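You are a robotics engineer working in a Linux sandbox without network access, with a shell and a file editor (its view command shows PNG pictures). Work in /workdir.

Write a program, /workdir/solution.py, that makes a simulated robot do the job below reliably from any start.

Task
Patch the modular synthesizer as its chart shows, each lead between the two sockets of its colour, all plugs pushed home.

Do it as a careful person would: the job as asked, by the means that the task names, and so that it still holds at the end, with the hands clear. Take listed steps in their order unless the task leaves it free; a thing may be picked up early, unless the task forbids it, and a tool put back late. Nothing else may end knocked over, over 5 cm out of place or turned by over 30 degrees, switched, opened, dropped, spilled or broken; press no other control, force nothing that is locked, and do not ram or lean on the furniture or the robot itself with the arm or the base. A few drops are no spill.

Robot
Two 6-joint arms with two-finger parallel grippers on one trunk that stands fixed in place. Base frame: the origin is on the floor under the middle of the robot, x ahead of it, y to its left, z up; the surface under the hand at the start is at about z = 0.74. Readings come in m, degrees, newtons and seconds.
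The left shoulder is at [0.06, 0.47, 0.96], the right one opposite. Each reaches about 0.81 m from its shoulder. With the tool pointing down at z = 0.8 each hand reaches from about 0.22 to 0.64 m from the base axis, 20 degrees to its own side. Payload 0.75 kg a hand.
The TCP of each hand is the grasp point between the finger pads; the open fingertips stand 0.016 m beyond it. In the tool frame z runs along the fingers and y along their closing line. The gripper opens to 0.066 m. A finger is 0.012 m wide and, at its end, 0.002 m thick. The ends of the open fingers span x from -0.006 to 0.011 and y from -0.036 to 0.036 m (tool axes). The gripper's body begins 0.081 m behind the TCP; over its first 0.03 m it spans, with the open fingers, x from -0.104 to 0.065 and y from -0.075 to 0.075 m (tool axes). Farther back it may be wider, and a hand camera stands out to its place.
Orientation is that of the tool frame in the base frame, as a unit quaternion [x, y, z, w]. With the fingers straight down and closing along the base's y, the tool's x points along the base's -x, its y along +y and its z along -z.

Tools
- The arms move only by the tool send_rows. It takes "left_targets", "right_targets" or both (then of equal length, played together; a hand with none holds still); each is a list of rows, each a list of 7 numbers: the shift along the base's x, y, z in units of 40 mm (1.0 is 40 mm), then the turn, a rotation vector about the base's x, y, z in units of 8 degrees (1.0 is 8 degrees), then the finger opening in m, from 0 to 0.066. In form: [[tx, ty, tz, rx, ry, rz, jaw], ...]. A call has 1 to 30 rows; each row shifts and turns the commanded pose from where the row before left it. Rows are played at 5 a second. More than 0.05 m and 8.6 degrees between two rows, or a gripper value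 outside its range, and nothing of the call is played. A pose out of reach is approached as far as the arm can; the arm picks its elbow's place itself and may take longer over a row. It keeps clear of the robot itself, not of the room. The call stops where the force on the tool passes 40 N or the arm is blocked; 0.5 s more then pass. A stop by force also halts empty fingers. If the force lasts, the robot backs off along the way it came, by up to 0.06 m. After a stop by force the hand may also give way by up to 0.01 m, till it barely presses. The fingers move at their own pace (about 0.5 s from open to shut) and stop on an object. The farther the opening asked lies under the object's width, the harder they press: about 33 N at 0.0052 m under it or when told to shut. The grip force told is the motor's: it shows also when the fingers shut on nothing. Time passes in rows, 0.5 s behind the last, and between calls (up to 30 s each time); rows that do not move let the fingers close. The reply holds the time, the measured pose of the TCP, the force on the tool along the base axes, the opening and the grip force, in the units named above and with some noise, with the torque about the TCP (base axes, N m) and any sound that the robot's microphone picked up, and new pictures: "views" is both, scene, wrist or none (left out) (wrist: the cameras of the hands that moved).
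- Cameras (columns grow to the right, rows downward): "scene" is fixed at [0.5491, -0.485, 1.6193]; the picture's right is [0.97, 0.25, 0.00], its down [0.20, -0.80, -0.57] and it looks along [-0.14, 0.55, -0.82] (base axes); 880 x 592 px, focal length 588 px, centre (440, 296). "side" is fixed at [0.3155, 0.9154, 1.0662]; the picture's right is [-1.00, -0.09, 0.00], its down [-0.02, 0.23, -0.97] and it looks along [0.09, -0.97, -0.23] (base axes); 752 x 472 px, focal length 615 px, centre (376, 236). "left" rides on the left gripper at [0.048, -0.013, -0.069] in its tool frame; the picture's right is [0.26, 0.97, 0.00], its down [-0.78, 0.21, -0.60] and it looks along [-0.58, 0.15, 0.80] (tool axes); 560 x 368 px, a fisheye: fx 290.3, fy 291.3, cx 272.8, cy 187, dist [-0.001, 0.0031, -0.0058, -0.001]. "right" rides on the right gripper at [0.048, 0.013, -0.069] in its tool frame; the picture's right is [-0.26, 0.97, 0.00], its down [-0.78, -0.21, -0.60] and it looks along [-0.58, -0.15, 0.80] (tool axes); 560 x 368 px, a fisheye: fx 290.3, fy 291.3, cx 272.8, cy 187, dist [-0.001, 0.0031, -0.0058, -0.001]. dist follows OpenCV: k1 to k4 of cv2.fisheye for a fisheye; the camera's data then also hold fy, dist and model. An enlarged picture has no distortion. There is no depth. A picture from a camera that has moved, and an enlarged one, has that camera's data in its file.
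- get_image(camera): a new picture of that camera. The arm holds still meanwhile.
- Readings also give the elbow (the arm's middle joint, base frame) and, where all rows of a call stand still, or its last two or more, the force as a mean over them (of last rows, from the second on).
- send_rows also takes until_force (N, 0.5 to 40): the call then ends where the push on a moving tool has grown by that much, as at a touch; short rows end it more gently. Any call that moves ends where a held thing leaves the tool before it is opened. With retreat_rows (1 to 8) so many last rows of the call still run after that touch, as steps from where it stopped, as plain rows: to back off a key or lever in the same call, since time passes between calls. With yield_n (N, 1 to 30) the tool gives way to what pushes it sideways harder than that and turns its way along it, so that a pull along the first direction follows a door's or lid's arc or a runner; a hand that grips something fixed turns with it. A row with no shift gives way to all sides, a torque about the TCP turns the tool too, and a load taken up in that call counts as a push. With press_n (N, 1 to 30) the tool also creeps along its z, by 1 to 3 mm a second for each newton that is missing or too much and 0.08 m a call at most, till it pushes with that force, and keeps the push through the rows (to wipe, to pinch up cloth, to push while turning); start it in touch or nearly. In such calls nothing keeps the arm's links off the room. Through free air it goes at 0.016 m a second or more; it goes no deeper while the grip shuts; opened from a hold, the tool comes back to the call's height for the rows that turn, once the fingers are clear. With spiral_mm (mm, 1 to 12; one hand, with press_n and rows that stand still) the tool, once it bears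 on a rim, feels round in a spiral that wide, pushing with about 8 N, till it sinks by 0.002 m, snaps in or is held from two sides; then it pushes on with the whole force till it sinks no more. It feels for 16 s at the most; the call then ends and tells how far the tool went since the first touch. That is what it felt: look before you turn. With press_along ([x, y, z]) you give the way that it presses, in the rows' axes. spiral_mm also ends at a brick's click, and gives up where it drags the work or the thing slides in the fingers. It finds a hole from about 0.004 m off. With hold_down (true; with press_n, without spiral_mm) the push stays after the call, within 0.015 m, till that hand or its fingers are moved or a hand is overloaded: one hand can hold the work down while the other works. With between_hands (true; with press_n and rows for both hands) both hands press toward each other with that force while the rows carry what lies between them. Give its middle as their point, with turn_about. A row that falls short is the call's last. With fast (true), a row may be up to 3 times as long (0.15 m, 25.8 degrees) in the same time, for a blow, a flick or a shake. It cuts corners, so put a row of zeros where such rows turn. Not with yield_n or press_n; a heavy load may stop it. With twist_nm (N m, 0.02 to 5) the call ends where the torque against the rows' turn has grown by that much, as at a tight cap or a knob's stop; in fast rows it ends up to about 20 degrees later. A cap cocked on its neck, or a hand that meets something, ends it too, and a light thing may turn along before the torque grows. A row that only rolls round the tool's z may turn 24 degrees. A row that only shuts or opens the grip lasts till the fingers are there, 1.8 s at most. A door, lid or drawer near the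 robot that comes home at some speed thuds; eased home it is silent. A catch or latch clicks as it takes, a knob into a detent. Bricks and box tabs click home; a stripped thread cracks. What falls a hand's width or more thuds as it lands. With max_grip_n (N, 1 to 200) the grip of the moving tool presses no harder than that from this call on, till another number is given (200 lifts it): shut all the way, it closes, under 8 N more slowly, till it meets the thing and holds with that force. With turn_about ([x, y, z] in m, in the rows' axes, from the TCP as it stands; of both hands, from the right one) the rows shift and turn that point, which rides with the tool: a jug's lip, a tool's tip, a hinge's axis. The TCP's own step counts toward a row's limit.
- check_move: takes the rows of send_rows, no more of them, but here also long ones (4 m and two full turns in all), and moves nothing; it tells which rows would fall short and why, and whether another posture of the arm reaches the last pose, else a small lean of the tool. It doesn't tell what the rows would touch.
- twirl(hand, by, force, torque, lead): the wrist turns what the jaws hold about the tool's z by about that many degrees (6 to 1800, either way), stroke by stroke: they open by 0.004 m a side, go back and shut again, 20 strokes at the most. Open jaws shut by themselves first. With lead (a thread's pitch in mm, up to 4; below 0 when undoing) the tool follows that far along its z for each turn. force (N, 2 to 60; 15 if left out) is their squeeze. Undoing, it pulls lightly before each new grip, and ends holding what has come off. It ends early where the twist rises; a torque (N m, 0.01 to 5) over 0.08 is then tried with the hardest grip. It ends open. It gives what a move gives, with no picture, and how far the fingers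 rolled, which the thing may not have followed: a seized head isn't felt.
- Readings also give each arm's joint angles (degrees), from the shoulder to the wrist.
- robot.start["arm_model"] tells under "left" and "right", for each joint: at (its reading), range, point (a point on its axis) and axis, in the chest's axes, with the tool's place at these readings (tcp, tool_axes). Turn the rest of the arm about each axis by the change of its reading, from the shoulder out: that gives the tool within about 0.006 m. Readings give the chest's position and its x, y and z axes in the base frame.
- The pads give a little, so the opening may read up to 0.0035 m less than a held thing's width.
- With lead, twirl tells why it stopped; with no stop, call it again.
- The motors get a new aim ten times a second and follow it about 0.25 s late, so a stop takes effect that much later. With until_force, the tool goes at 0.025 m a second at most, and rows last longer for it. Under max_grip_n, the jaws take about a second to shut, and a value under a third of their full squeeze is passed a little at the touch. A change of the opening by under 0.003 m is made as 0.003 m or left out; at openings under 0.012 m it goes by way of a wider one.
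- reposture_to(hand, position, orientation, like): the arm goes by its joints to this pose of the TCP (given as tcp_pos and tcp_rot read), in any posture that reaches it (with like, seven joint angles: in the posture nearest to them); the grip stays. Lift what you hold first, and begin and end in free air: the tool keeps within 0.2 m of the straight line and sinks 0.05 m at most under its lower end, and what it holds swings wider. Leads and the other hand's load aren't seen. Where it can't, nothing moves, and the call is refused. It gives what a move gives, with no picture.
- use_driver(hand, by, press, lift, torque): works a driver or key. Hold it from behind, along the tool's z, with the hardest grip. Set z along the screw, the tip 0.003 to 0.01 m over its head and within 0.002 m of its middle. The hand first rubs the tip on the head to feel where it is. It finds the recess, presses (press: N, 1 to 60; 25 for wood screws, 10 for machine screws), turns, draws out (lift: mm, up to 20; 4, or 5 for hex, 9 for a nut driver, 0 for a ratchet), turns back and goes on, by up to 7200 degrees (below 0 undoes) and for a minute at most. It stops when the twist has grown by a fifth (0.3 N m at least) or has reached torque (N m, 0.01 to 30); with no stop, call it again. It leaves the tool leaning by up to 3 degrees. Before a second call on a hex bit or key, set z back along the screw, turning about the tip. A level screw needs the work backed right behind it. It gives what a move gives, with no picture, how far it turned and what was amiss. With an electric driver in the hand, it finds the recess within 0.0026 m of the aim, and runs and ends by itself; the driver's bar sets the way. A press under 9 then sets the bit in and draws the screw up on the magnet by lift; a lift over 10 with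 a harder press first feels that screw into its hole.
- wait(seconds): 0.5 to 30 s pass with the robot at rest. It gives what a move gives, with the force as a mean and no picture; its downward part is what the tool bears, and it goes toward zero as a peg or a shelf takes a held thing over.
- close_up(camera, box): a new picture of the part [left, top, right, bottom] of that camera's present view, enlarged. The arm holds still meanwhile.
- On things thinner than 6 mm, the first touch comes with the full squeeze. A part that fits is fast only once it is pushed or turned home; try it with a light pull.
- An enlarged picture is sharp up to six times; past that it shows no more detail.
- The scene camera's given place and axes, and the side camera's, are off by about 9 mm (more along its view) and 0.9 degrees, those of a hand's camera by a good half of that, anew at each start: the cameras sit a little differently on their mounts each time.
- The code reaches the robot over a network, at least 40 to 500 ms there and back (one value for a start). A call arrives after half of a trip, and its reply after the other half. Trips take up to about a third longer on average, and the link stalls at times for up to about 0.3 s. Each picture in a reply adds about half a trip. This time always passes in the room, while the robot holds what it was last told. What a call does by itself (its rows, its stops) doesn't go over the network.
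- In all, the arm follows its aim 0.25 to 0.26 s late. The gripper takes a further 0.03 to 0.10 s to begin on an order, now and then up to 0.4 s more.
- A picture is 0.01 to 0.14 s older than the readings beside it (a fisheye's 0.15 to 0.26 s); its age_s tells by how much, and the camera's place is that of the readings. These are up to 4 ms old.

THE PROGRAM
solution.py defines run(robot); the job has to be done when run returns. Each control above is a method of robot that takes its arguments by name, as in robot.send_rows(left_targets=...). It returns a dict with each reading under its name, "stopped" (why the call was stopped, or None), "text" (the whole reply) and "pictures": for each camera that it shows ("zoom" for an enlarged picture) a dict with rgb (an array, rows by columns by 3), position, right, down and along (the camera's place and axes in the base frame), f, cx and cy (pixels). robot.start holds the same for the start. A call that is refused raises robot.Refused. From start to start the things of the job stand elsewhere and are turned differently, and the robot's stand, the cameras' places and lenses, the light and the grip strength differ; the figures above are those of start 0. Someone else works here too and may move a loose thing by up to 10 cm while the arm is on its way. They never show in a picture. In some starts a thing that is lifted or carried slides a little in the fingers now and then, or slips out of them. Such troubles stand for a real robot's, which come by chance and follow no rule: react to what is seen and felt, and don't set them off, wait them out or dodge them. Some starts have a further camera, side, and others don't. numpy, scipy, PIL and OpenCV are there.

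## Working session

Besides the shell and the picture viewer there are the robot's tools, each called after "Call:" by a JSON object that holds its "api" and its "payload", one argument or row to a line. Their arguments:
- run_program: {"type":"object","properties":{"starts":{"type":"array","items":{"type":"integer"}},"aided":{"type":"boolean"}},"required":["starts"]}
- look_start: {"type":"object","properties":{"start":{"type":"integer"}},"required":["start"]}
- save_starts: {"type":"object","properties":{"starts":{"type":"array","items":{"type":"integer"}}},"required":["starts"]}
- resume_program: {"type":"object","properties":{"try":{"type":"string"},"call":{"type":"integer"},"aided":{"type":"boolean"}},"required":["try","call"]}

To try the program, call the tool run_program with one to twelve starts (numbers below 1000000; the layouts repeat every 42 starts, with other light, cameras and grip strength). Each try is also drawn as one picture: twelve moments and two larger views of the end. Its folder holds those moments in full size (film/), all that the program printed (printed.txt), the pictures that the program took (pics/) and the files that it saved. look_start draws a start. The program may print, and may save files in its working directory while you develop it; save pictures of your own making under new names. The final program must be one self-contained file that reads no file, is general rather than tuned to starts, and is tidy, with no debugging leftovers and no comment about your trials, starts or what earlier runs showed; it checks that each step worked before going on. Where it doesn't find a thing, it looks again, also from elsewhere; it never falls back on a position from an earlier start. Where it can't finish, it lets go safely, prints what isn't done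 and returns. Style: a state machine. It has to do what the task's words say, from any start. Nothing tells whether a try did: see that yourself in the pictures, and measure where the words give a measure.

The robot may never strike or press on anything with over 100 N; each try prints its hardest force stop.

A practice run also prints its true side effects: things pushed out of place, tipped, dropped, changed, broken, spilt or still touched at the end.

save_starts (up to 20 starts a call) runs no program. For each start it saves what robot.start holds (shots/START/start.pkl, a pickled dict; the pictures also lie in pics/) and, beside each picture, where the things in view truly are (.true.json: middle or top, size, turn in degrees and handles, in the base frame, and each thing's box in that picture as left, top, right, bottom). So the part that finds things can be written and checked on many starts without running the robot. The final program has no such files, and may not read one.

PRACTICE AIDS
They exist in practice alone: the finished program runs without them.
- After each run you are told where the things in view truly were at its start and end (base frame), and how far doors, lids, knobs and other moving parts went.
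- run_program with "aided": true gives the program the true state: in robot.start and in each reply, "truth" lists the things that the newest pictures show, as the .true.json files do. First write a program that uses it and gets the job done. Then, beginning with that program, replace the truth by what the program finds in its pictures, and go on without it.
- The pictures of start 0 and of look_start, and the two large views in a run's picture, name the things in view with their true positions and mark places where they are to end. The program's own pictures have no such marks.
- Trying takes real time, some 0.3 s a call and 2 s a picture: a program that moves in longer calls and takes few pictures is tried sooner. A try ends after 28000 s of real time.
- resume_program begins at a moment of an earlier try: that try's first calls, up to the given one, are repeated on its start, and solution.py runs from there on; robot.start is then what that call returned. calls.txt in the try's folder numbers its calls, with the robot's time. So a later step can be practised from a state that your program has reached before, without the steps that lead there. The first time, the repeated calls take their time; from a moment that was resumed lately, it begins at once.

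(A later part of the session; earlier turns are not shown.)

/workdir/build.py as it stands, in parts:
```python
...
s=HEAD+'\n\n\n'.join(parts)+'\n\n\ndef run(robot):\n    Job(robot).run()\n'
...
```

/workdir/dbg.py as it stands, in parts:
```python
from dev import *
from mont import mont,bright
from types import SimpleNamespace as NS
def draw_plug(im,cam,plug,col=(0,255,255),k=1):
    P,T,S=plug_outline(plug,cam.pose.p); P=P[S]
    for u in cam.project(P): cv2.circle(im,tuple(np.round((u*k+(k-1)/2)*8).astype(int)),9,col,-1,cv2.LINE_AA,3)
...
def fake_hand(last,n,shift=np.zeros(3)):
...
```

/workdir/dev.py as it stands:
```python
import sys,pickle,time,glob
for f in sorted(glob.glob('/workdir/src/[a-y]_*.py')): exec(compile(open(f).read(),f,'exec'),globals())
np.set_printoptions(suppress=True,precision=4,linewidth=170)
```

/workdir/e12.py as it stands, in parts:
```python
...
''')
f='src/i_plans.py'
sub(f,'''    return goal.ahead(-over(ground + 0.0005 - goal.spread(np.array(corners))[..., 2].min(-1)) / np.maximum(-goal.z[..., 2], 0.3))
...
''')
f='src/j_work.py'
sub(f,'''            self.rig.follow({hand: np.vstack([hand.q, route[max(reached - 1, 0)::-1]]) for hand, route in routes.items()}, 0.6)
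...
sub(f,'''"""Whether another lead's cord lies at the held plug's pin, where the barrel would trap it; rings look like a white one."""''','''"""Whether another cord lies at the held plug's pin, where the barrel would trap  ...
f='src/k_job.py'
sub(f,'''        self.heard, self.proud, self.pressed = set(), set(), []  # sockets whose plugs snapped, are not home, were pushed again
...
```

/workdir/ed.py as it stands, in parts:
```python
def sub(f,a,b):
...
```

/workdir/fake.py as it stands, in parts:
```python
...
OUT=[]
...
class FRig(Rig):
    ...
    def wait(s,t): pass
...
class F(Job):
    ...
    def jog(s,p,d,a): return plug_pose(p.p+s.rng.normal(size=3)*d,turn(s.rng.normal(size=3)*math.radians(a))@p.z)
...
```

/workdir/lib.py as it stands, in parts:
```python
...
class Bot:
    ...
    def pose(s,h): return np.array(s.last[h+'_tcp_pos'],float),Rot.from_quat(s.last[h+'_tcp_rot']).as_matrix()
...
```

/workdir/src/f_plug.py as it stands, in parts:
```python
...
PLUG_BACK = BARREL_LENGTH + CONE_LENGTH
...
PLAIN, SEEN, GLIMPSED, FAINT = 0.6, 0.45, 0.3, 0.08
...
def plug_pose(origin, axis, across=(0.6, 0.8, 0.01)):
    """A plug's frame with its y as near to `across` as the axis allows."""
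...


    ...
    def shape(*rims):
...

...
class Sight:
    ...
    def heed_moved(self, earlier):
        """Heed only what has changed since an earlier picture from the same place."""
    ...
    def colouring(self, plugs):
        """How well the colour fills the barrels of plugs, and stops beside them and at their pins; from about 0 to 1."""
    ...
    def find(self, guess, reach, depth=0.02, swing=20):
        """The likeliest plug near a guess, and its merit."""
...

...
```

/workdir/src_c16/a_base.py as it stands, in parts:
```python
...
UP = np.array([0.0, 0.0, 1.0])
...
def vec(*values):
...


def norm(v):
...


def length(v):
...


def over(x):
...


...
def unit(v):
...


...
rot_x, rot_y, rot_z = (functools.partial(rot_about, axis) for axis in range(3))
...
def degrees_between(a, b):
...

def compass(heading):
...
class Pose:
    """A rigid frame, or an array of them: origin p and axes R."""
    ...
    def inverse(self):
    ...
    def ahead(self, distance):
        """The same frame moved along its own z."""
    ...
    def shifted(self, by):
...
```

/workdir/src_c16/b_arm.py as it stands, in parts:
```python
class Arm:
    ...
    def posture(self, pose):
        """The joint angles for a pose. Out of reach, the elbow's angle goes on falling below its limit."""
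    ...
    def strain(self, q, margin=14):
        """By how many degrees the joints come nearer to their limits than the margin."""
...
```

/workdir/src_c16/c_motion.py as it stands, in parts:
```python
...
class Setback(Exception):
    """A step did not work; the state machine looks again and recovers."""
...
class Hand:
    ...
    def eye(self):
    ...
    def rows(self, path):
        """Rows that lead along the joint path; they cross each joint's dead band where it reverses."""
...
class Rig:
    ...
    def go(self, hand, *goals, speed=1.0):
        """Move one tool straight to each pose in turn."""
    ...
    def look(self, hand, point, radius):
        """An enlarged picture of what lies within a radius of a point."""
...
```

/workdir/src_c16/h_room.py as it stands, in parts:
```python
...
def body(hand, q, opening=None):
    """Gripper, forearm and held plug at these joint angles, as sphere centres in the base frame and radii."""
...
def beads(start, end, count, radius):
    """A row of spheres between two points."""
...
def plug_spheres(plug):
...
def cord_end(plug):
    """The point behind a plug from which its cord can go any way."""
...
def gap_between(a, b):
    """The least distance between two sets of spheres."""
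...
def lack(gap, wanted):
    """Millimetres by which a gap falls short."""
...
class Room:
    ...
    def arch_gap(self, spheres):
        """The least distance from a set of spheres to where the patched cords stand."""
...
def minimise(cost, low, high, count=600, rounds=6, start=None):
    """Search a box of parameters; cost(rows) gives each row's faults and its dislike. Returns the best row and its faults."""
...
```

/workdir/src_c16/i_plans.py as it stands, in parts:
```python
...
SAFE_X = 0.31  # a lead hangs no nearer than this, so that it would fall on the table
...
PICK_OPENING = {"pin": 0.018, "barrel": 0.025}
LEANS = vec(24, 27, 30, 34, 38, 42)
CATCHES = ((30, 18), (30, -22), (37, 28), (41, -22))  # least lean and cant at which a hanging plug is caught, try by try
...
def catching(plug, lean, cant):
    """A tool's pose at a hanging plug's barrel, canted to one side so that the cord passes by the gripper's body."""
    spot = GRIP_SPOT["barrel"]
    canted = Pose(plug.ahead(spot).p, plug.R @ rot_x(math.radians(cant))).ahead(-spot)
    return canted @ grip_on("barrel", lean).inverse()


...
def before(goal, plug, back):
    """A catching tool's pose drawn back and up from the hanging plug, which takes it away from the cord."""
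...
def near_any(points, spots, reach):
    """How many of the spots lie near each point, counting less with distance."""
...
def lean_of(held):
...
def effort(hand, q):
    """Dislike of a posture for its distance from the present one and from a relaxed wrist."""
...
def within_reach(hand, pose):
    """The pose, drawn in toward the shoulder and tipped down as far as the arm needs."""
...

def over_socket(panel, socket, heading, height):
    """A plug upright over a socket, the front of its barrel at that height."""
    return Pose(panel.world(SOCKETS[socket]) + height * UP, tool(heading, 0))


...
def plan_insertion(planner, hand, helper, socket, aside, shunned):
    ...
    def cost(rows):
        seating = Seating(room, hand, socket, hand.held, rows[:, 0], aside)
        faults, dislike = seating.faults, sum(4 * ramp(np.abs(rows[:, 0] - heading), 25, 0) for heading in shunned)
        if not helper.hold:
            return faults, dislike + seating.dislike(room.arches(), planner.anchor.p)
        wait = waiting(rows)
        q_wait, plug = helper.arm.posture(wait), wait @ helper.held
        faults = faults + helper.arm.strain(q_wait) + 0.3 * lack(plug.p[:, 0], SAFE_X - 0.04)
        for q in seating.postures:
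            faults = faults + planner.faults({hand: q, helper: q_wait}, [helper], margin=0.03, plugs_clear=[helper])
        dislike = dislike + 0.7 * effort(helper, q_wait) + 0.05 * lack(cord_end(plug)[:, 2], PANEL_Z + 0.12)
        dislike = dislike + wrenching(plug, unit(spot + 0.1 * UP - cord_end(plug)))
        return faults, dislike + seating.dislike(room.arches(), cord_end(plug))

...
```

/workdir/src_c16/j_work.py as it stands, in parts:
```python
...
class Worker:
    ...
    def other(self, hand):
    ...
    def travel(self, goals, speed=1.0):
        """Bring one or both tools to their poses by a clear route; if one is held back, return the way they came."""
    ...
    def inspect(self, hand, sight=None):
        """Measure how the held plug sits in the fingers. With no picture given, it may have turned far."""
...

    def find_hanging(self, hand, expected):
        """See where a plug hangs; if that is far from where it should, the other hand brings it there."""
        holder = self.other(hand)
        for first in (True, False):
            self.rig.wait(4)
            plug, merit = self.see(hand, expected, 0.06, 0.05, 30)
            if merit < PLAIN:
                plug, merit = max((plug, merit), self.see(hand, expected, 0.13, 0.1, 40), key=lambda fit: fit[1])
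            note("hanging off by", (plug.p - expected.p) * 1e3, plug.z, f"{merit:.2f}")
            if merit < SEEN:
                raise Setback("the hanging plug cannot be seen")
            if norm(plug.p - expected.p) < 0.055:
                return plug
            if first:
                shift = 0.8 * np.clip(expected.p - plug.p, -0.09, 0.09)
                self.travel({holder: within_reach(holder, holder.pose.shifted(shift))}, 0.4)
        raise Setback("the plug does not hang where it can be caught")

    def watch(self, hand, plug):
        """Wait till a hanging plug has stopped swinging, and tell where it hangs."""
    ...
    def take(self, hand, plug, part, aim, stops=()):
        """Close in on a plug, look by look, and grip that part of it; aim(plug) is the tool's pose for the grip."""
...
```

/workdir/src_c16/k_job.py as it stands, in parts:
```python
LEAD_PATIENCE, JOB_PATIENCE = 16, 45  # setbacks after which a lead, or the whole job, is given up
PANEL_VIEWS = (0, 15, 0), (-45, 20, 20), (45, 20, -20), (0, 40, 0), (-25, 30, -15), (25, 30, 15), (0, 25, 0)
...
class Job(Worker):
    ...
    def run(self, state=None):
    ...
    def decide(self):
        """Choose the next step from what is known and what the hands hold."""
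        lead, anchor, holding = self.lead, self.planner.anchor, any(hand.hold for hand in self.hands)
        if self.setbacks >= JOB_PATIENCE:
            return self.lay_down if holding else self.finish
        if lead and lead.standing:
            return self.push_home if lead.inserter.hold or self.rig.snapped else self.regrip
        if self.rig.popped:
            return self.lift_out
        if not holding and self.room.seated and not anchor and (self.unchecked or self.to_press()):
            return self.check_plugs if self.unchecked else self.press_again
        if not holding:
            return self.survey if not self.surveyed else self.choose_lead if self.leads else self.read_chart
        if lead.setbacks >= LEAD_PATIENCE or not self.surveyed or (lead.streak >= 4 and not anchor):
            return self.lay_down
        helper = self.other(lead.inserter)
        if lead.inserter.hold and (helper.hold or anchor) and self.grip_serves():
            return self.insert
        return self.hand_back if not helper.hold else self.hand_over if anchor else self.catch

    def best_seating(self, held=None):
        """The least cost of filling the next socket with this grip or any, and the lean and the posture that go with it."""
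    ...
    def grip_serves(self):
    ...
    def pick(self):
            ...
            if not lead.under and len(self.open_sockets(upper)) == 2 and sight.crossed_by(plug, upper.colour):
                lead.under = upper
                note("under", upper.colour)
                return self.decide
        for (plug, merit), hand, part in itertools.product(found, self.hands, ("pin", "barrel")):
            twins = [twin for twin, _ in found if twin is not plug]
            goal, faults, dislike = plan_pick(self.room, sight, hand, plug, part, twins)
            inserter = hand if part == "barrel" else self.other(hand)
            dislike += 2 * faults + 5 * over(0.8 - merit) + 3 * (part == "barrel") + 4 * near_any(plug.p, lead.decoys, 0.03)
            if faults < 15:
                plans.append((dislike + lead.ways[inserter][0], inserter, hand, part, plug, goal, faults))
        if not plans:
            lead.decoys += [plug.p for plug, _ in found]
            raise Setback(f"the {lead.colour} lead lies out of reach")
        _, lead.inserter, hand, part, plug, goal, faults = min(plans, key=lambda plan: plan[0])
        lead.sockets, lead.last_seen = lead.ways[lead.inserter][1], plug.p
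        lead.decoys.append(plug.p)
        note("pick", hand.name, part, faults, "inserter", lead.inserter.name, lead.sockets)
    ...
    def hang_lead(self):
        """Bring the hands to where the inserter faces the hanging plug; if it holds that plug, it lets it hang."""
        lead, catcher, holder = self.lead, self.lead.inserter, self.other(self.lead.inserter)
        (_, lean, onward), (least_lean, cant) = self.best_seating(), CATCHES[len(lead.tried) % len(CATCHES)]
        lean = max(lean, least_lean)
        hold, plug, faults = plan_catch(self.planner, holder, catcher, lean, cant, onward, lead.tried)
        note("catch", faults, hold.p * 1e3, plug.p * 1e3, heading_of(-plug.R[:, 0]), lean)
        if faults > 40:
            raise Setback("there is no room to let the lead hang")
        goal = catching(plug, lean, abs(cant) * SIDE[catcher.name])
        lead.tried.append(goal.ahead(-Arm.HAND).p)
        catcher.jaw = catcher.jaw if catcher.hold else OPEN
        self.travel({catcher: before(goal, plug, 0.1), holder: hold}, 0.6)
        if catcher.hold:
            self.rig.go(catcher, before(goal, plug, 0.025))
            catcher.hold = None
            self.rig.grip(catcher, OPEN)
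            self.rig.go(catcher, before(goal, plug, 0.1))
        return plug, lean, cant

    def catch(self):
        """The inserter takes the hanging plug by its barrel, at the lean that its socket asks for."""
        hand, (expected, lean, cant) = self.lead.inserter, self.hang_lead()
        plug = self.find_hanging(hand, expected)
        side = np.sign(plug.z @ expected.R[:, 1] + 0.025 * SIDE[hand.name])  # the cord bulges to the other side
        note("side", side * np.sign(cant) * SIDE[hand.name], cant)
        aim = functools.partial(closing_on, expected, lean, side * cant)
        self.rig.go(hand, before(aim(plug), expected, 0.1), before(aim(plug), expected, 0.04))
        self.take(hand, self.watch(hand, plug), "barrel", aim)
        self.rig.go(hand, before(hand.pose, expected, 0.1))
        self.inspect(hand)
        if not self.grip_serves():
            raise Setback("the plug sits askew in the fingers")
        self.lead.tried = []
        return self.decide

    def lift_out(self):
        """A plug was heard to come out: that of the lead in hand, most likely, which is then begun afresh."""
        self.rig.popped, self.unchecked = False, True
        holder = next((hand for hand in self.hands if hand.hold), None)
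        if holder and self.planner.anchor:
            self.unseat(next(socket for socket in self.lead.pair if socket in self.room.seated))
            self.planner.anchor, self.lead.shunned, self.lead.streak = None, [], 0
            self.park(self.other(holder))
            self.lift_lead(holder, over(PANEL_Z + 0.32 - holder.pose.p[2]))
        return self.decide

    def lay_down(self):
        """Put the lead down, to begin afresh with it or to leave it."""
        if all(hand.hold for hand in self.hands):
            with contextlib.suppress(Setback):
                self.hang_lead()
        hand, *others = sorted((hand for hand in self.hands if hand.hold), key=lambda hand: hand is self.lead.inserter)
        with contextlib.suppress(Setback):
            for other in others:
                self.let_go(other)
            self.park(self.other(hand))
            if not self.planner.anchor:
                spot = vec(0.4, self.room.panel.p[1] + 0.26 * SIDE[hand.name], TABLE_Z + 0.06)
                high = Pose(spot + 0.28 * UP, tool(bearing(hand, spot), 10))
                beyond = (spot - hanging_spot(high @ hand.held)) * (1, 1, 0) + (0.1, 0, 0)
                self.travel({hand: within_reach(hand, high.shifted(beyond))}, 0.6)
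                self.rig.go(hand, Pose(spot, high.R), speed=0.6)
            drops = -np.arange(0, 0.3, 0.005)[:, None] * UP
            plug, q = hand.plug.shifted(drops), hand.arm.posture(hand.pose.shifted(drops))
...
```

View /workdir/v/m.png

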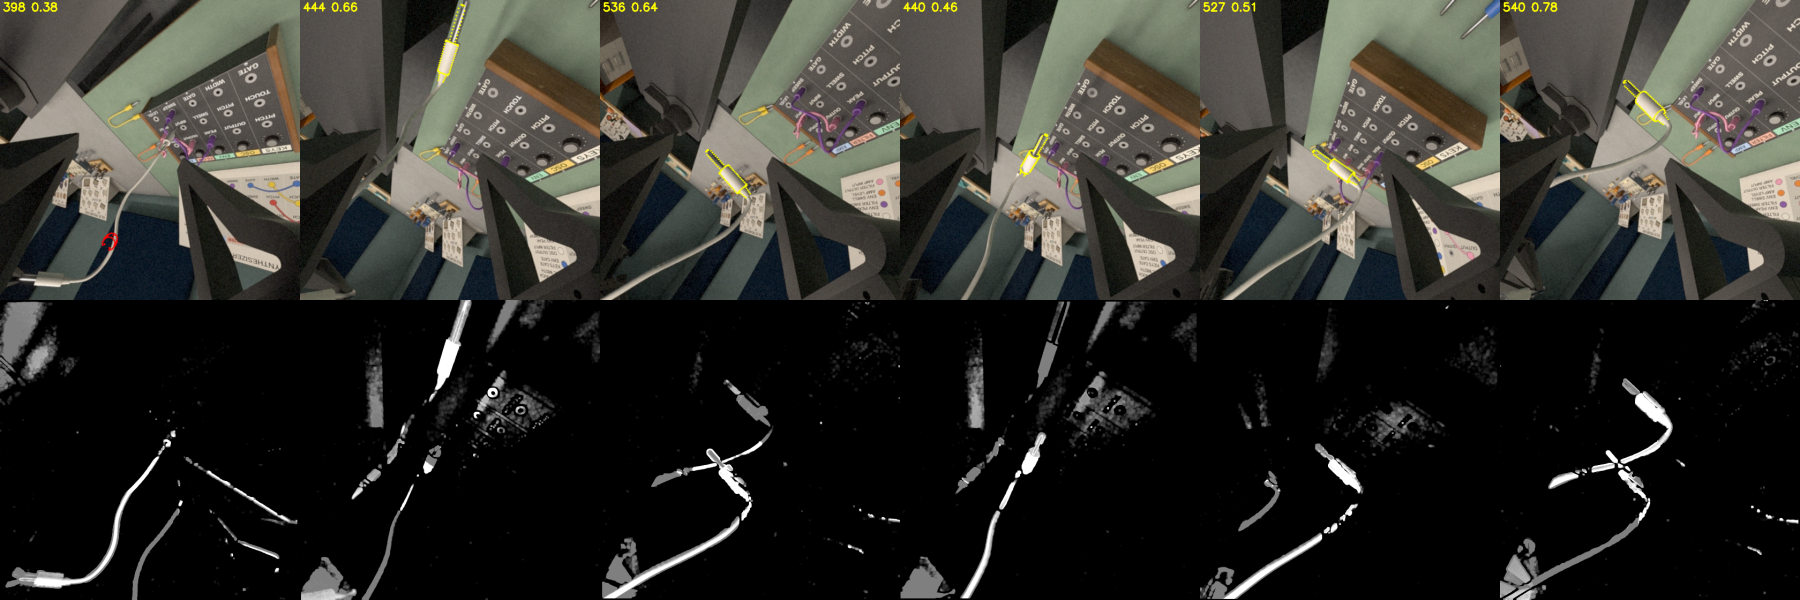

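```bash
cd /workdir && cat > e14.py <<'EOF'
from ed import *
f='src/i_plans.py'
sub(f,'plug.R @ rot_x(math.radians(cant))).ahead(-spot)','plug.R @ rot_x(np.radians(cant))).ahead(-spot)')
sub(f,'''def over_socket(panel, socket, heading, height):
''','''def plan_snatch(planner, holder, catcher, plug, lean, onward):
    """The poses of both tools and of a hanging plug at which it can be caught as it hangs, and the plan's faults.

    The holder only shifts the lead and turns it about the vertical, so that it keeps its shape.
    """
    room = planner.room

    def goals(rows):
        carry = Pose(plug.p + rows[..., :3], rot_z(np.radians(rows[..., 3]))) @ Pose(-plug.p, np.eye(3))
        hanging = carry @ Pose(plug.p, plug.R @ rot_z(np.radians(rows[..., 4])))
        return carry @ holder.pose, catching(hanging, rows[..., 5], rows[..., 6]), hanging

    def cost(rows):
        hold, catch, hanging = goals(rows)
        q, top = holder.arm.posture(hold), cord_end(hold @ holder.held)
        holding, cord = body(holder, q), beads(hanging.ahead(-PLUG_BACK - 0.015).p, top, 16, 0.005)
        faults = holder.arm.strain(q, 12) + room.faults(holding, 0.03) + room.faults(plug_spheres(hanging), 0.035)
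        faults += lack(room.arch_gap(plug_spheres(hanging)), 0.05) + lack(hanging.p[:, 0], SAFE_X - 0.01)
        dislike = effort(holder, q) + 5 * length(rows[:, :3]) + (((rows[:, 5:] - (lean, 0)) / (10, 18)) ** 2).sum(1)
        for back in (0.08, 0.04, 0):
            q_catch = catcher.arm.posture(catch.ahead(-back))
            spheres = body(catcher, q_catch, SNATCH_OPENING)
            faults += catcher.arm.strain(q_catch, 18) + room.faults(spheres, 0.03) + lack(gap_between(holding, spheres), 0.03)
            dislike += 0.15 * lack(gap_between(cord, spheres), 0.015)
        dislike += 20 * over((unit(top - cord_end(hanging)) * hanging.R[..., 0]).sum(-1))  # not past the camera
        return faults, dislike + 0.7 * length(q_catch - onward) + 0.3 * effort(catcher, q_catch)

    high = vec(0.15, 0.2, 0.15, 120, 200, 44, 22)
    best, faults, _ = minimise(cost, np.r_[-high[:5], 26, -22], high, count=1000, rounds=8)
    return *goals(best), faults


def over_socket(panel, socket, heading, height):
''')
sub(f,'''LEANS = vec(''','''SNATCH_OPENING = 0.045
LEANS = vec(''')
f='src/j_work.py'
sub(f,'''    def find_hanging(self, hand, expected):
''','''    def seek_hanging(self, hand, expected):
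        """Find a plug that hangs out of place or aslant: it is what moves when the other hand does."""
        holder, view = self.other(hand), unit(expected.p + 0.03 * UP - hand.eye.p)
        middle, aside = hand.eye.p + 0.22 * view, unit(np.cross(view, UP))
        for shift in (0.035, -0.07):
            earlier = self.rig.look(hand, middle, 0.2)
            self.travel({holder: within_reach(holder, holder.pose.shifted(shift * aside))}, 0.4)
            self.rig.wait(8)
            sight = self.sight(hand, middle, 0.2, middle[2] - 0.12)
            sight.heed_moved(earlier)
            fits = [sight.find(plug_pose(middle, np.cross(view, aside) + away * view), 0.15, 0.11, 120) for away in (0, 0.9)]
            plug, merit = max(fits, key=lambda fit: fit[1] + sight.colouring(fit[0]))
            note("sought", (plug.p - expected.p) * 1e3, plug.z, f"{merit:.2f} {sight.colouring(plug):.2f}")
            if merit > GLIMPSED and sight.colouring(plug) > 0.25 and plug.p[2] < holder.plug.p[2] - 0.08:
                nearer, merit = self.see(hand, plug, 0.025, 0.04, 30)
                note("nearer", (nearer.p - plug.p) * 1e3, nearer.z, f"{merit:.2f}")
                return nearer if merit > SEEN else plug
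        raise Setback("the hanging plug cannot be found")

    def find_hanging(self, hand, expected):
''')
f='src/k_job.py'
sub(f,'LEAD_PATIENCE, JOB_PATIENCE = 16, 45','LEAD_PATIENCE, JOB_PATIENCE = 22, 50')
sub(f,'(lead.streak >= 4 and not anchor)','(lead.streak >= 6 and not anchor)')
sub(f,'''        return self.hand_back if not helper.hold else self.hand_over if anchor else self.catch
''','''        if not helper.hold:
            return self.hand_back
        if anchor:
            return self.hand_over
        return self.snatch if len(lead.tried) % 2 and not lead.inserter.hold else self.catch
''')
sub(f,'CATCHES[len(lead.tried) % len(CATCHES)]','CATCHES[len(lead.tried) // 2 % len(CATCHES)]')
sub(f,'''        self.rig.go(hand, before(hand.pose, expected, 0.1))
        self.inspect(hand)
        if not self.grip_serves():
            raise Setback("the plug sits askew in the fingers")
        self.lead.tried = []
        return self.decide
''','''        self.rig.go(hand, before(hand.pose, expected, 0.1))
        return self.check_catch

    def snatch(self):
        """A bent cord holds the plug out of place or aslant: the inserter takes it just as it hangs."""
        hand, holder, (expected, lean, _) = self.lead.inserter, self.other(self.lead.inserter), self.hang_lead()
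        plug, onward = self.seek_hanging(hand, expected), self.best_seating()[2]
        for _ in range(3):
            hold, goal, expected, faults = plan_snatch(self.planner, holder, hand, plug, lean, onward)
            note("snatch", faults, expected.p * 1e3, expected.z, "tool", goal.z, "lean", lean_of(goal.inverse() @ expected))
            if faults > 30:
                raise Setback("there is no room at the hanging plug")
            hand.jaw = SNATCH_OPENING
            self.travel({holder: hold, hand: goal.ahead(-0.08)}, 0.5)
            self.rig.wait(6)
            plug, merit = self.see(hand, expected, 0.05, 0.05, 50)
            note("seen off by", (plug.p - expected.p) * 1e3, degrees_between(plug.z, expected.z), f"{merit:.2f}")
            if merit < GLIMPSED:
                raise Setback("the hanging plug is out of sight")
            if norm(plug.p - expected.p) < 0.035 and degrees_between(plug.z, expected.z) < 15:
                break
        aim = functools.partial(following, goal, expected)
        self.rig.go(hand, aim(plug).ahead(-0.08), aim(plug).ahead(-0.045))
        self.take(hand, self.watch(hand, plug), "barrel", aim)
        self.travel({hand: within_reach(hand, hand.pose.shifted(0.04 * UP))})
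        return self.check_catch

    def check_catch(self):
        """See whether the plug that was caught can go into its socket as it is held."""
        self.inspect(self.lead.inserter)
        if not self.grip_serves():
            raise Setback("the plug sits askew in the fingers")
        self.lead.tried = []
        return self.decide
''')
sub(f,'''            dislike += 2 * faults + 5 * over(0.8 - merit) + 3 * (part == "barrel") + 4 * near_any(plug.p, lead.decoys, 0.03)
''','''            dislike += 2 * faults + 5 * over(0.8 - merit) + 4 * near_any(plug.p, lead.decoys, 0.03)
            dislike += 3 * (part == ("barrel" if lead.misses % 2 else "pin"))  # the pin serves best, if it can be had
''')
EOF
python3 e14.py && cat > t97.py <<'EOF'
import fake,dev
from fake import *
def note(*a):
    if a[0]=='snatch': OUT.append(f'[snatch f{a[1]:.0f} z{a[3][2]:.2f} tool{a[5][2]:.2f} lean{a[7]:.0f}]')
    fake.note(*a)
dev.note=note
class G(F):
    def catch(s): s.hang_lead(); raise Setback('x')
    def seek_hanging(s,hand,e):
        t=math.radians(s.rng.uniform(0,95)); d=compass(s.rng.uniform(0,360)); back=e.ahead(-0.05).p+s.rng.normal(size=3)*(.02,.02,0)+s.rng.uniform(0,.05)*UP
        return plug_pose(back,math.sin(t)*d-math.cos(t)*UP).ahead(0.05)
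    def see(s,hand,guess,*a,**k): return s.jog(guess,0.002,2),1
n=int(sys.argv[1]); fake.J=J=G(n,np.random.default_rng(n)); t=time.time(); J.run(); print(n,len(J.room.seated),f'{time.time()-t:.0f}s',' '.join(OUT))
EOF
timeout 400 python3 t97.py 2 > f0.txt 2>&1 & timeout 400 python3 t97.py 3 > f1.txt 2>&1; wait; grep -v "^catch: x" f0.txt f1.txt -h
```

```text
All leads are patched.
2 14 166s 
   purple lpin>r !!catch:x [snatch f0 z-0.78 tool-0.47 lean28] 20@28/0 32@63/0 
   white rbarrel>r !!catch:x [snatch f0 z-0.01 tool0.12 lean32] 10@-22/0 31@123/24 travel:7 
   pink lpin>r !!catch:x [snatch f0 z-0.92 tool-0.82 lean36] 30@105/12 41@66/0 
   orange rbarrel>r !!catch:x [snatch f0 z-0.13 tool0.11 lean34] 42@67/0 21@-37/24 
   red lpin>r !!catch:x [snatch f0 z-0.91 tool-0.83 lean30] 00@10/0 11@-15/12 
   yellow rpin>l !!catch:x [snatch f0 z-0.10 tool0.09 lean29] 12@13/0 01@-56/24 
   blue lpin>r !!catch:x [snatch f0 z-0.41 tool-0.34 lean31] 22@8/12 02@-12/24
hand_over: the left hand does not get at the barrel
All leads are patched.
3 14 173s 
   purple lpin>r !!catch:x [snatch f0 z-0.95 tool-0.63 lean32] 20@6/0 32@56/0 
   white rbarrel>r !!catch:x [snatch f0 z-0.39 tool-0.33 lean33] 10@-19/0 31@123/24 
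   pink lpin>r !!catch:x [snatch f0 z-0.73 tool-0.71 lean41] 30@104/12 41@60/0 
   orange rbarrel>r !!catch:x [snatch f0 z-0.31 tool-0.52 lean39] 42@87/0 21@-38/24 
   red lpin>r !!catch:x [snatch f0 z-0.40 tool-0.19 lean32] 00@-6/0 11@-5/12 
   yellow rpin>l !!catch:x [snatch f0 z-0.82 tool-0.38 lean31] 12@-58/0 !!hand_over:the left hand does not get at the barrel 01@-56/24 
   blue lpin>r !!catch:x [snatch f0 z-0.21 tool0.10 lean32] 22@5/12 02@-18/24
```

```bash
cd /workdir && ls && cmp solution.py final_v1.py && echo same && diff -r src src_c16 | head -400
```

```text
__pycache__
allp.py
build.py
calls.py
dbg.py
dev.py
devlog.py
e1.py
e10.py
e11.py
e12.py
e13.py
e14.py
e2.py
e3.py
e4.py
e5.py
e6.py
e7.py
e8.py
e9.py
ed.py
endm.py
evalset.py
exp.py
f0.txt
f1.txt
fake.out
fake.py
final_v1.py
g0.txt
g1.txt
layouts.pkl
lib.py
mont.py
ov.py
pics
pics.py
pk2.py
resume.txt
runs
sb.py
shots
solution.py
src
src_c10
src_c11
src_c12
src_c13
src_c14
src_c15
src_c16
src_c3
src_c4
src_c5
src_c7a
src_c9a
src_old
start0
stub.py
t1.py
t10.py
t11.py
t12.py
t13.py
t14.py
t15.py
t16.py
t17.py
t2.py
t20.py
t21.py
t22.py
t23.py
t3.py
t30.py
t31.py
t32.py
t4.py
t40.py
t41.py
t42.py
t43.py
t44.py
t45.py
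t46.py
t47.py
t48.py
t49.py
t5.py
t50.py
t51.py
t52.pkl
t52.py
t53.py
t54.py
t55.py
t56.py
t57.py
t58.py
t59.py
t6.py
t60.py
t61.py
t62.py
t63.py
t64.py
t65.py
t66.py
t67.py
t68.py
t69.py
t7.py
t70.py
t71.py
t72.py
t73.py
t8.py
t80.py
t81.py
t82.py
t83.py
t84.py
t85.py
t86.py
t87.py
t88.py
t89.py
t9.py
t90.py
t91.py
t92.py
t93.py
t94.py
t95.py
t96.py
t97.py
v
vis.py
same
diff -r src/f_plug.py src_c16/f_plug.py
108,117d107
<     def heed_moved(self, earlier):
<         """Heed only what has changed since an earlier picture from the same place."""
<         pixels = np.dstack(np.indices(self.like.shape)[::-1])
<         points = self.camera.pose.world(0.4 * np.dstack([(pixels - self.camera.centre) / self.camera.focal, 1 + 0 * self.like]))
<         then, now = (np.sqrt(cv2.GaussianBlur(rgb.astype(np.float32), (0, 0), 1.2) + 6)
<                      for rgb in (earlier.sample(earlier.rgb, points), self.camera.rgb))
<         then, box = then * np.median(now / then), np.ones((5, 5))
<         change = length(now - np.clip(now, cv2.erode(then, box), cv2.dilate(then, box))) * earlier.sees(points)
<         self.like = (0.5 + 0.5 * self.like) * ramp(cv2.dilate(change, np.ones((3, 3))), 0.6, 1.6)
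< 
diff -r src/i_plans.py src_c16/i_plans.py
5d4
< SNATCH_OPENING = 0.045
39c38
<     canted = Pose(plug.ahead(spot).p, plug.R @ rot_x(np.radians(cant))).ahead(-spot)
---
>     canted = Pose(plug.ahead(spot).p, plug.R @ rot_x(math.radians(cant))).ahead(-spot)
213,244d211
<     return *goals(best), faults
< 
< 
< def plan_snatch(planner, holder, catcher, plug, lean, onward):
<     """The poses of both tools and of a hanging plug at which it can be caught as it hangs, and the plan's faults.
< 
<     The holder only shifts the lead and turns it about the vertical, so that it keeps its shape.
<     """
<     room = planner.room
< 
<     def goals(rows):
<         carry = Pose(plug.p + rows[..., :3], rot_z(np.radians(rows[..., 3]))) @ Pose(-plug.p, np.eye(3))
<         hanging = carry @ Pose(plug.p, plug.R @ rot_z(np.radians(rows[..., 4])))
<         return carry @ holder.pose, catching(hanging, rows[..., 5], rows[..., 6]), hanging
< 
<     def cost(rows):
<         hold, catch, hanging = goals(rows)
<         q, top = holder.arm.posture(hold), cord_end(hold @ holder.held)
<         holding, cord = body(holder, q), beads(hanging.ahead(-PLUG_BACK - 0.015).p, top, 16, 0.005)
<         faults = holder.arm.strain(q, 12) + room.faults(holding, 0.03) + room.faults(plug_spheres(hanging), 0.035)
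<         faults += lack(room.arch_gap(plug_spheres(hanging)), 0.05) + lack(hanging.p[:, 0], SAFE_X - 0.01)
<         dislike = effort(holder, q) + 5 * length(rows[:, :3]) + (((rows[:, 5:] - (lean, 0)) / (10, 18)) ** 2).sum(1)
<         for back in (0.08, 0.04, 0):
<             q_catch = catcher.arm.posture(catch.ahead(-back))
<             spheres = body(catcher, q_catch, SNATCH_OPENING)
<             faults += catcher.arm.strain(q_catch, 18) + room.faults(spheres, 0.03) + lack(gap_between(holding, spheres), 0.03)
<             dislike += 0.15 * lack(gap_between(cord, spheres), 0.015)
<         dislike += 20 * over((unit(top - cord_end(hanging)) * hanging.R[..., 0]).sum(-1))  # not past the camera
<         return faults, dislike + 0.7 * length(q_catch - onward) + 0.3 * effort(catcher, q_catch)
< 
<     high = vec(0.15, 0.2, 0.15, 120, 200, 44, 22)
<     best, faults, _ = minimise(cost, np.r_[-high[:5], 26, -22], high, count=1000, rounds=8)
diff -r src/j_work.py src_c16/j_work.py
90,108d89
<     def seek_hanging(self, hand, expected):
<         """Find a plug that hangs out of place or aslant: it is what moves when the other hand does."""
<         holder, view = self.other(hand), unit(expected.p + 0.03 * UP - hand.eye.p)
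<         middle, aside = hand.eye.p + 0.22 * view, unit(np.cross(view, UP))
<         for shift in (0.035, -0.07):
<             earlier = self.rig.look(hand, middle, 0.2)
<             self.travel({holder: within_reach(holder, holder.pose.shifted(shift * aside))}, 0.4)
<             self.rig.wait(8)
<             sight = self.sight(hand, middle, 0.2, middle[2] - 0.12)
<             sight.heed_moved(earlier)
<             fits = [sight.find(plug_pose(middle, np.cross(view, aside) + away * view), 0.15, 0.11, 120) for away in (0, 0.9)]
<             plug, merit = max(fits, key=lambda fit: fit[1] + sight.colouring(fit[0]))
<             note("sought", (plug.p - expected.p) * 1e3, plug.z, f"{merit:.2f} {sight.colouring(plug):.2f}")
<             if merit > GLIMPSED and sight.colouring(plug) > 0.25 and plug.p[2] < holder.plug.p[2] - 0.08:
<                 nearer, merit = self.see(hand, plug, 0.025, 0.04, 30)
<                 note("nearer", (nearer.p - plug.p) * 1e3, nearer.z, f"{merit:.2f}")
<                 return nearer if merit > SEEN else plug
<         raise Setback("the hanging plug cannot be found")
< 
diff -r src/k_job.py src_c16/k_job.py
1c1
< LEAD_PATIENCE, JOB_PATIENCE = 22, 50  # setbacks after which a lead, or the whole job, is given up
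---
> LEAD_PATIENCE, JOB_PATIENCE = 16, 45  # setbacks after which a lead, or the whole job, is given up
145c145
<         if lead.setbacks >= LEAD_PATIENCE or not self.surveyed or (lead.streak >= 6 and not anchor):
---
>         if lead.setbacks >= LEAD_PATIENCE or not self.surveyed or (lead.streak >= 4 and not anchor):
150,154c150
<         if not helper.hold:
<             return self.hand_back
<         if anchor:
<             return self.hand_over
<         return self.snatch if len(lead.tried) % 2 and not lead.inserter.hold else self.catch
---
>         return self.hand_back if not helper.hold else self.hand_over if anchor else self.catch
220,221c216
<             dislike += 2 * faults + 5 * over(0.8 - merit) + 4 * near_any(plug.p, lead.decoys, 0.03)
<             dislike += 3 * (part == ("barrel" if lead.misses % 2 else "pin"))  # the pin serves best, if it can be had
---
>             dislike += 2 * faults + 5 * over(0.8 - merit) + 3 * (part == "barrel") + 4 * near_any(plug.p, lead.decoys, 0.03)
255c250
<         (_, lean, onward), (least_lean, cant) = self.best_seating(), CATCHES[len(lead.tried) // 2 % len(CATCHES)]
---
>         (_, lean, onward), (least_lean, cant) = self.best_seating(), CATCHES[len(lead.tried) % len(CATCHES)]
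282,310c277
<         return self.check_catch
< 
<     def snatch(self):
<         """A bent cord holds the plug out of place or aslant: the inserter takes it just as it hangs."""
<         hand, holder, (expected, lean, _) = self.lead.inserter, self.other(self.lead.inserter), self.hang_lead()
<         plug, onward = self.seek_hanging(hand, expected), self.best_seating()[2]
<         for _ in range(3):
<             hold, goal, expected, faults = plan_snatch(self.planner, holder, hand, plug, lean, onward)
<             note("snatch", faults, expected.p * 1e3, expected.z, "tool", goal.z, "lean", lean_of(goal.inverse() @ expected))
<             if faults > 30:
<                 raise Setback("there is no room at the hanging plug")
<             hand.jaw = SNATCH_OPENING
<             self.travel({holder: hold, hand: goal.ahead(-0.08)}, 0.5)
<             self.rig.wait(6)
<             plug, merit = self.see(hand, expected, 0.05, 0.05, 50)
<             note("seen off by", (plug.p - expected.p) * 1e3, degrees_between(plug.z, expected.z), f"{merit:.2f}")
<             if merit < GLIMPSED:
<                 raise Setback("the hanging plug is out of sight")
<             if norm(plug.p - expected.p) < 0.035 and degrees_between(plug.z, expected.z) < 15:
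<                 break
<         aim = functools.partial(following, goal, expected)
<         self.rig.go(hand, aim(plug).ahead(-0.08), aim(plug).ahead(-0.045))
<         self.take(hand, self.watch(hand, plug), "barrel", aim)
<         self.travel({hand: within_reach(hand, hand.pose.shifted(0.04 * UP))})
<         return self.check_catch
< 
<     def check_catch(self):
<         """See whether the plug that was caught can go into its socket as it is held."""
<         self.inspect(self.lead.inserter)
---
>         self.inspect(hand)
```

```bash
cd /workdir && cat stub.py devlog.py build.py
```

```text
import sys; sys.path.insert(0,'/workdir')
from devlog import *
def run(robot): main(robot,peek=('push_home',),stop=lambda j,n:j.setbacks>11)
"dev only: logs every plug fit with an overlay"
import dev, os, copy
from dbg import *
LOG=[]; N=[0]; T0=time.time()
def snapshot(s):
    h=s.hand; return dict(cam=copy.copy(s.camera),hand=NS(name=h.name,pose=h.pose,width=h.width,gains=h.gains,hold=h.hold))
_init=Sight.__init__
def init(s,camera,hand,colour,other=None,floor=0.0):
    _init(s,camera,hand,colour,other,floor); N[0]+=1; s.n=N[0]; s.depth=0; s.im=bright(camera.rgb[:,:,::-1]).copy(); s.colour=colour
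    os.makedirs('ov',exist_ok=True); s.rec=snapshot(s)|dict(colour=colour,calls=[],n=s.n,floor=floor,other=other and NS(pose=other.pose,width=other.width)); flush(s)
def flush(s):
    cv2.imwrite(f'ov/{s.n:03d}.jpg',s.im); pickle.dump(s.rec,open(f'ov/{s.n:03d}.pkl','wb'))
Sight.__init__=init
def wrap(name):
    f=getattr(Sight,name)
    def g(s,*a,**k):
        s.depth+=1
        try: r=f(s,*a,**k)
        finally: s.depth-=1
        if s.depth==0:
            s.rec['calls'].append((name,a,k,r))
            if a and isinstance(a[0],Pose): draw_plug(s.im,s.camera,a[0],(255,120,0))
            for p,m in (r if isinstance(r,list) else [r]): draw_plug(s.im,s.camera,p,(0,255,255) if m>0.3 else (0,0,255))
            cv2.putText(s.im,f'{s.hand.name} {name} '+('' if isinstance(r,list) else f'{r[1]:.2f}'),(5,16+20*len(s.rec['calls'])),0,0.6,(0,255,255),1); flush(s)
        return r
    setattr(Sight,name,g)
for n in('find','settle','lying'): wrap(n)
def peek(s,tag,cams=('scene','side')):
    N[0]+=1; r=s.rig.robot; ims=[]
    for c,box in(('scene',[180,40,740,560]),('side',[130,0,620,440])):
        if c in r.start['pictures'] and c in cams: ims.append(bright(r.close_up(camera=c,box=box)['pictures']['zoom']['rgb'][:,:,::-1],0.6))
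    for k,im in enumerate(ims):
        im=im.copy(); cv2.putText(im,tag,(5,36),0,0.6,(0,255,255),1); os.makedirs('pk',exist_ok=True); cv2.imwrite(f'pk/{N[0]:03d}{"ab"[k]}.jpg',im)
Job.peek=peek

import atexit,glob
class Tap:
    "counts and logs the calls"
    def __init__(s,robot,n=0): s._r=robot; s.n=n; s.start=robot.start; s.Refused=robot.Refused; s.log=[]; atexit.register(s.dump)
    def dump(s): pickle.dump(s.log,open('log.pkl','wb'))
    def __getattr__(s,name):
        f=getattr(s._r,name)
        def g(**k):
            r=f(**k); s.n+=1; s.log.append((s.n,name,k,{a:b for a,b in r.items() if a!='pictures'})); return r
        return g

def checkpoint(j,tag=''):
    r=j.rig.robot; j.rig.robot=None; os.makedirs('cp',exist_ok=True)
    pickle.dump((j,N[0],'side' in r.start['pictures'],tag,CHANCE.bit_generator.state),open(f'cp/{r.n}.pkl','wb')); j.rig.robot=r
def restore(robot,run,n):
    j,N[0],side,tag,CHANCE.bit_generator.state=pickle.load(open(sorted(glob.glob(f'/workdir/runs/{run}*/cp/{n}.pkl'))[-1],'rb'))
    j.rig.robot=Tap(robot,n); j.rig.robot.start=dict(pictures={'scene':0}|({'side':0} if side else {})); CUR[:]=[j]
    j.proud=set(j.proud); j.heard=getattr(j,'heard',set(j.room.seated)); j.pressed=getattr(j,'pressed',[]); j.unchecked=getattr(j,'unchecked',False)
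    return j,getattr(j,OPT.get('state') or tag)
CUR=[]; OPT=dict(peek=(),stop=None)
def fmt(v):
    if isinstance(v,np.ndarray): return '['+' '.join(f'{a:.0f}' if abs(a)>=100 else f'{a:.2f}' if np.abs(v).max()<=1.3 else f'{a:.1f}' for a in v.ravel())+']'
    return f'{v:.1f}' if isinstance(v,(float,np.floating)) else str(v)
def log(line):
    with open('notes.txt','a') as f: f.write(line+'\n')
def note(*a): log(f'   {N[0]:3d} '+' '.join(map(fmt,a)))
dev.note=note
dev.keep=lambda name,obj: pickle.dump(obj,open(name+'.pkl','wb'))
def step(j,state):
    name=state.__name__; r=j.rig.robot
    if name not in('decide','choose_lead'):
        checkpoint(j,name); log(f'{r.n} {name} {j.lead.colour if j.lead else ""} t={max([l[3].get("clock",0) for l in r.log[-4:]],default=0):.0f} real={time.time()-T0:.0f}')
    if OPT['stop'] and OPT['stop'](j,name): return None
    try: nxt=state()
    except Setback as e:
        log(f'!! {r.n} {name}: {e}'); peek(j,f'{r.n} {name} !'); r.dump(); raise
    if name in OPT['peek']: peek(j,f'{r.n} {name}')
    return nxt
Job.step=step
dev.DEV_CHART=[('purple',((2,0),(3,2))),('red',((0,0),(1,1))),('yellow',((0,1),(1,2))),('blue',((0,2),(2,2))),('white',((1,0),(3,1))),('orange',((2,1),(4,2))),('pink',((3,0),(4,1)))]
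dev.JOB_PATIENCE=14
def main(robot,resume=None,**opt):
    OPT.update(opt)
    if resume: j,state=restore(robot,*resume); OPT.get('hook',lambda j:0)(j)
    else: j,state=Job(Tap(robot)),None
    try: j.run(state)
    finally:
        j.rig.robot.dump(); print('seated',len(j.room.seated),'setbacks',j.setbacks)
Lead.lifted=False; Lead.misses=0
Rig.popped=False
Lead.under=None
"""Concatenate src/ into the final program: python3 build.py [out]"""
import glob,re,sys,ast
HEAD='''"""Patch the modular synthesizer as its chart shows.

The hands' cameras find the panel and read the chart. For each lead, one hand lifts it by the pin of a plug; the other
catches the hanging plug by its barrel, guides it into its socket by sight and pushes till it snaps home, then takes
the second plug from the first hand and does the same. The state machine is the class Job, at the end of the file.

Lengths are in metres, forces in newtons; angles are in degrees, but for joint angles and rotation vectors.
"""
'''
TITLES={'b':'Kinematics','c':'Motion','e':'Fingers and edges in pictures','f':'Plugs in pictures','g_panel':'The panel in pictures',
        'g_sheet':'The chart in pictures','h':'Clearance and routes','i':'Plans','j':'Skills','k':'The state machine'}
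parts=[]
for f in sorted(glob.glob('/workdir/src/[a-y]_*.py')):
    name=f.split('/')[-1][:-3]; s=open(f).read().strip('\n')
    s='\n'.join(l for l in s.split('\n') if not re.match(r'\s*note\(',l))
    t=TITLES.get(name) or TITLES.get(name[0])
    parts.append((f'# {"-"*4} {t} {"-"*(110-len(t))}\n\n' if t else '')+s)
s=HEAD+'\n\n\n'.join(parts)+'\n\n\ndef run(robot):\n    Job(robot).run()\n'
def sub(a,b):
    global s
    assert s.count(a)==1,(a,s.count(a)); s=s.replace(a,b)
sub('''    def step(self, state):
        return state()

''','')
sub('state = self.step(state)','state = state()')
sub('''    def run(self, state=None):
        state = state or self.calibrate
''','''    def run(self):
        state = self.calibrate
''')
ast.parse(s); assert 'note(' not in s.replace('note_slack(','')
open(sys.argv[1] if len(sys.argv)>1 else '/workdir/solution.py','w').write(s)
print(len(s.split('\n')),'lines, longest',max(map(len,s.split('\n'))))
```

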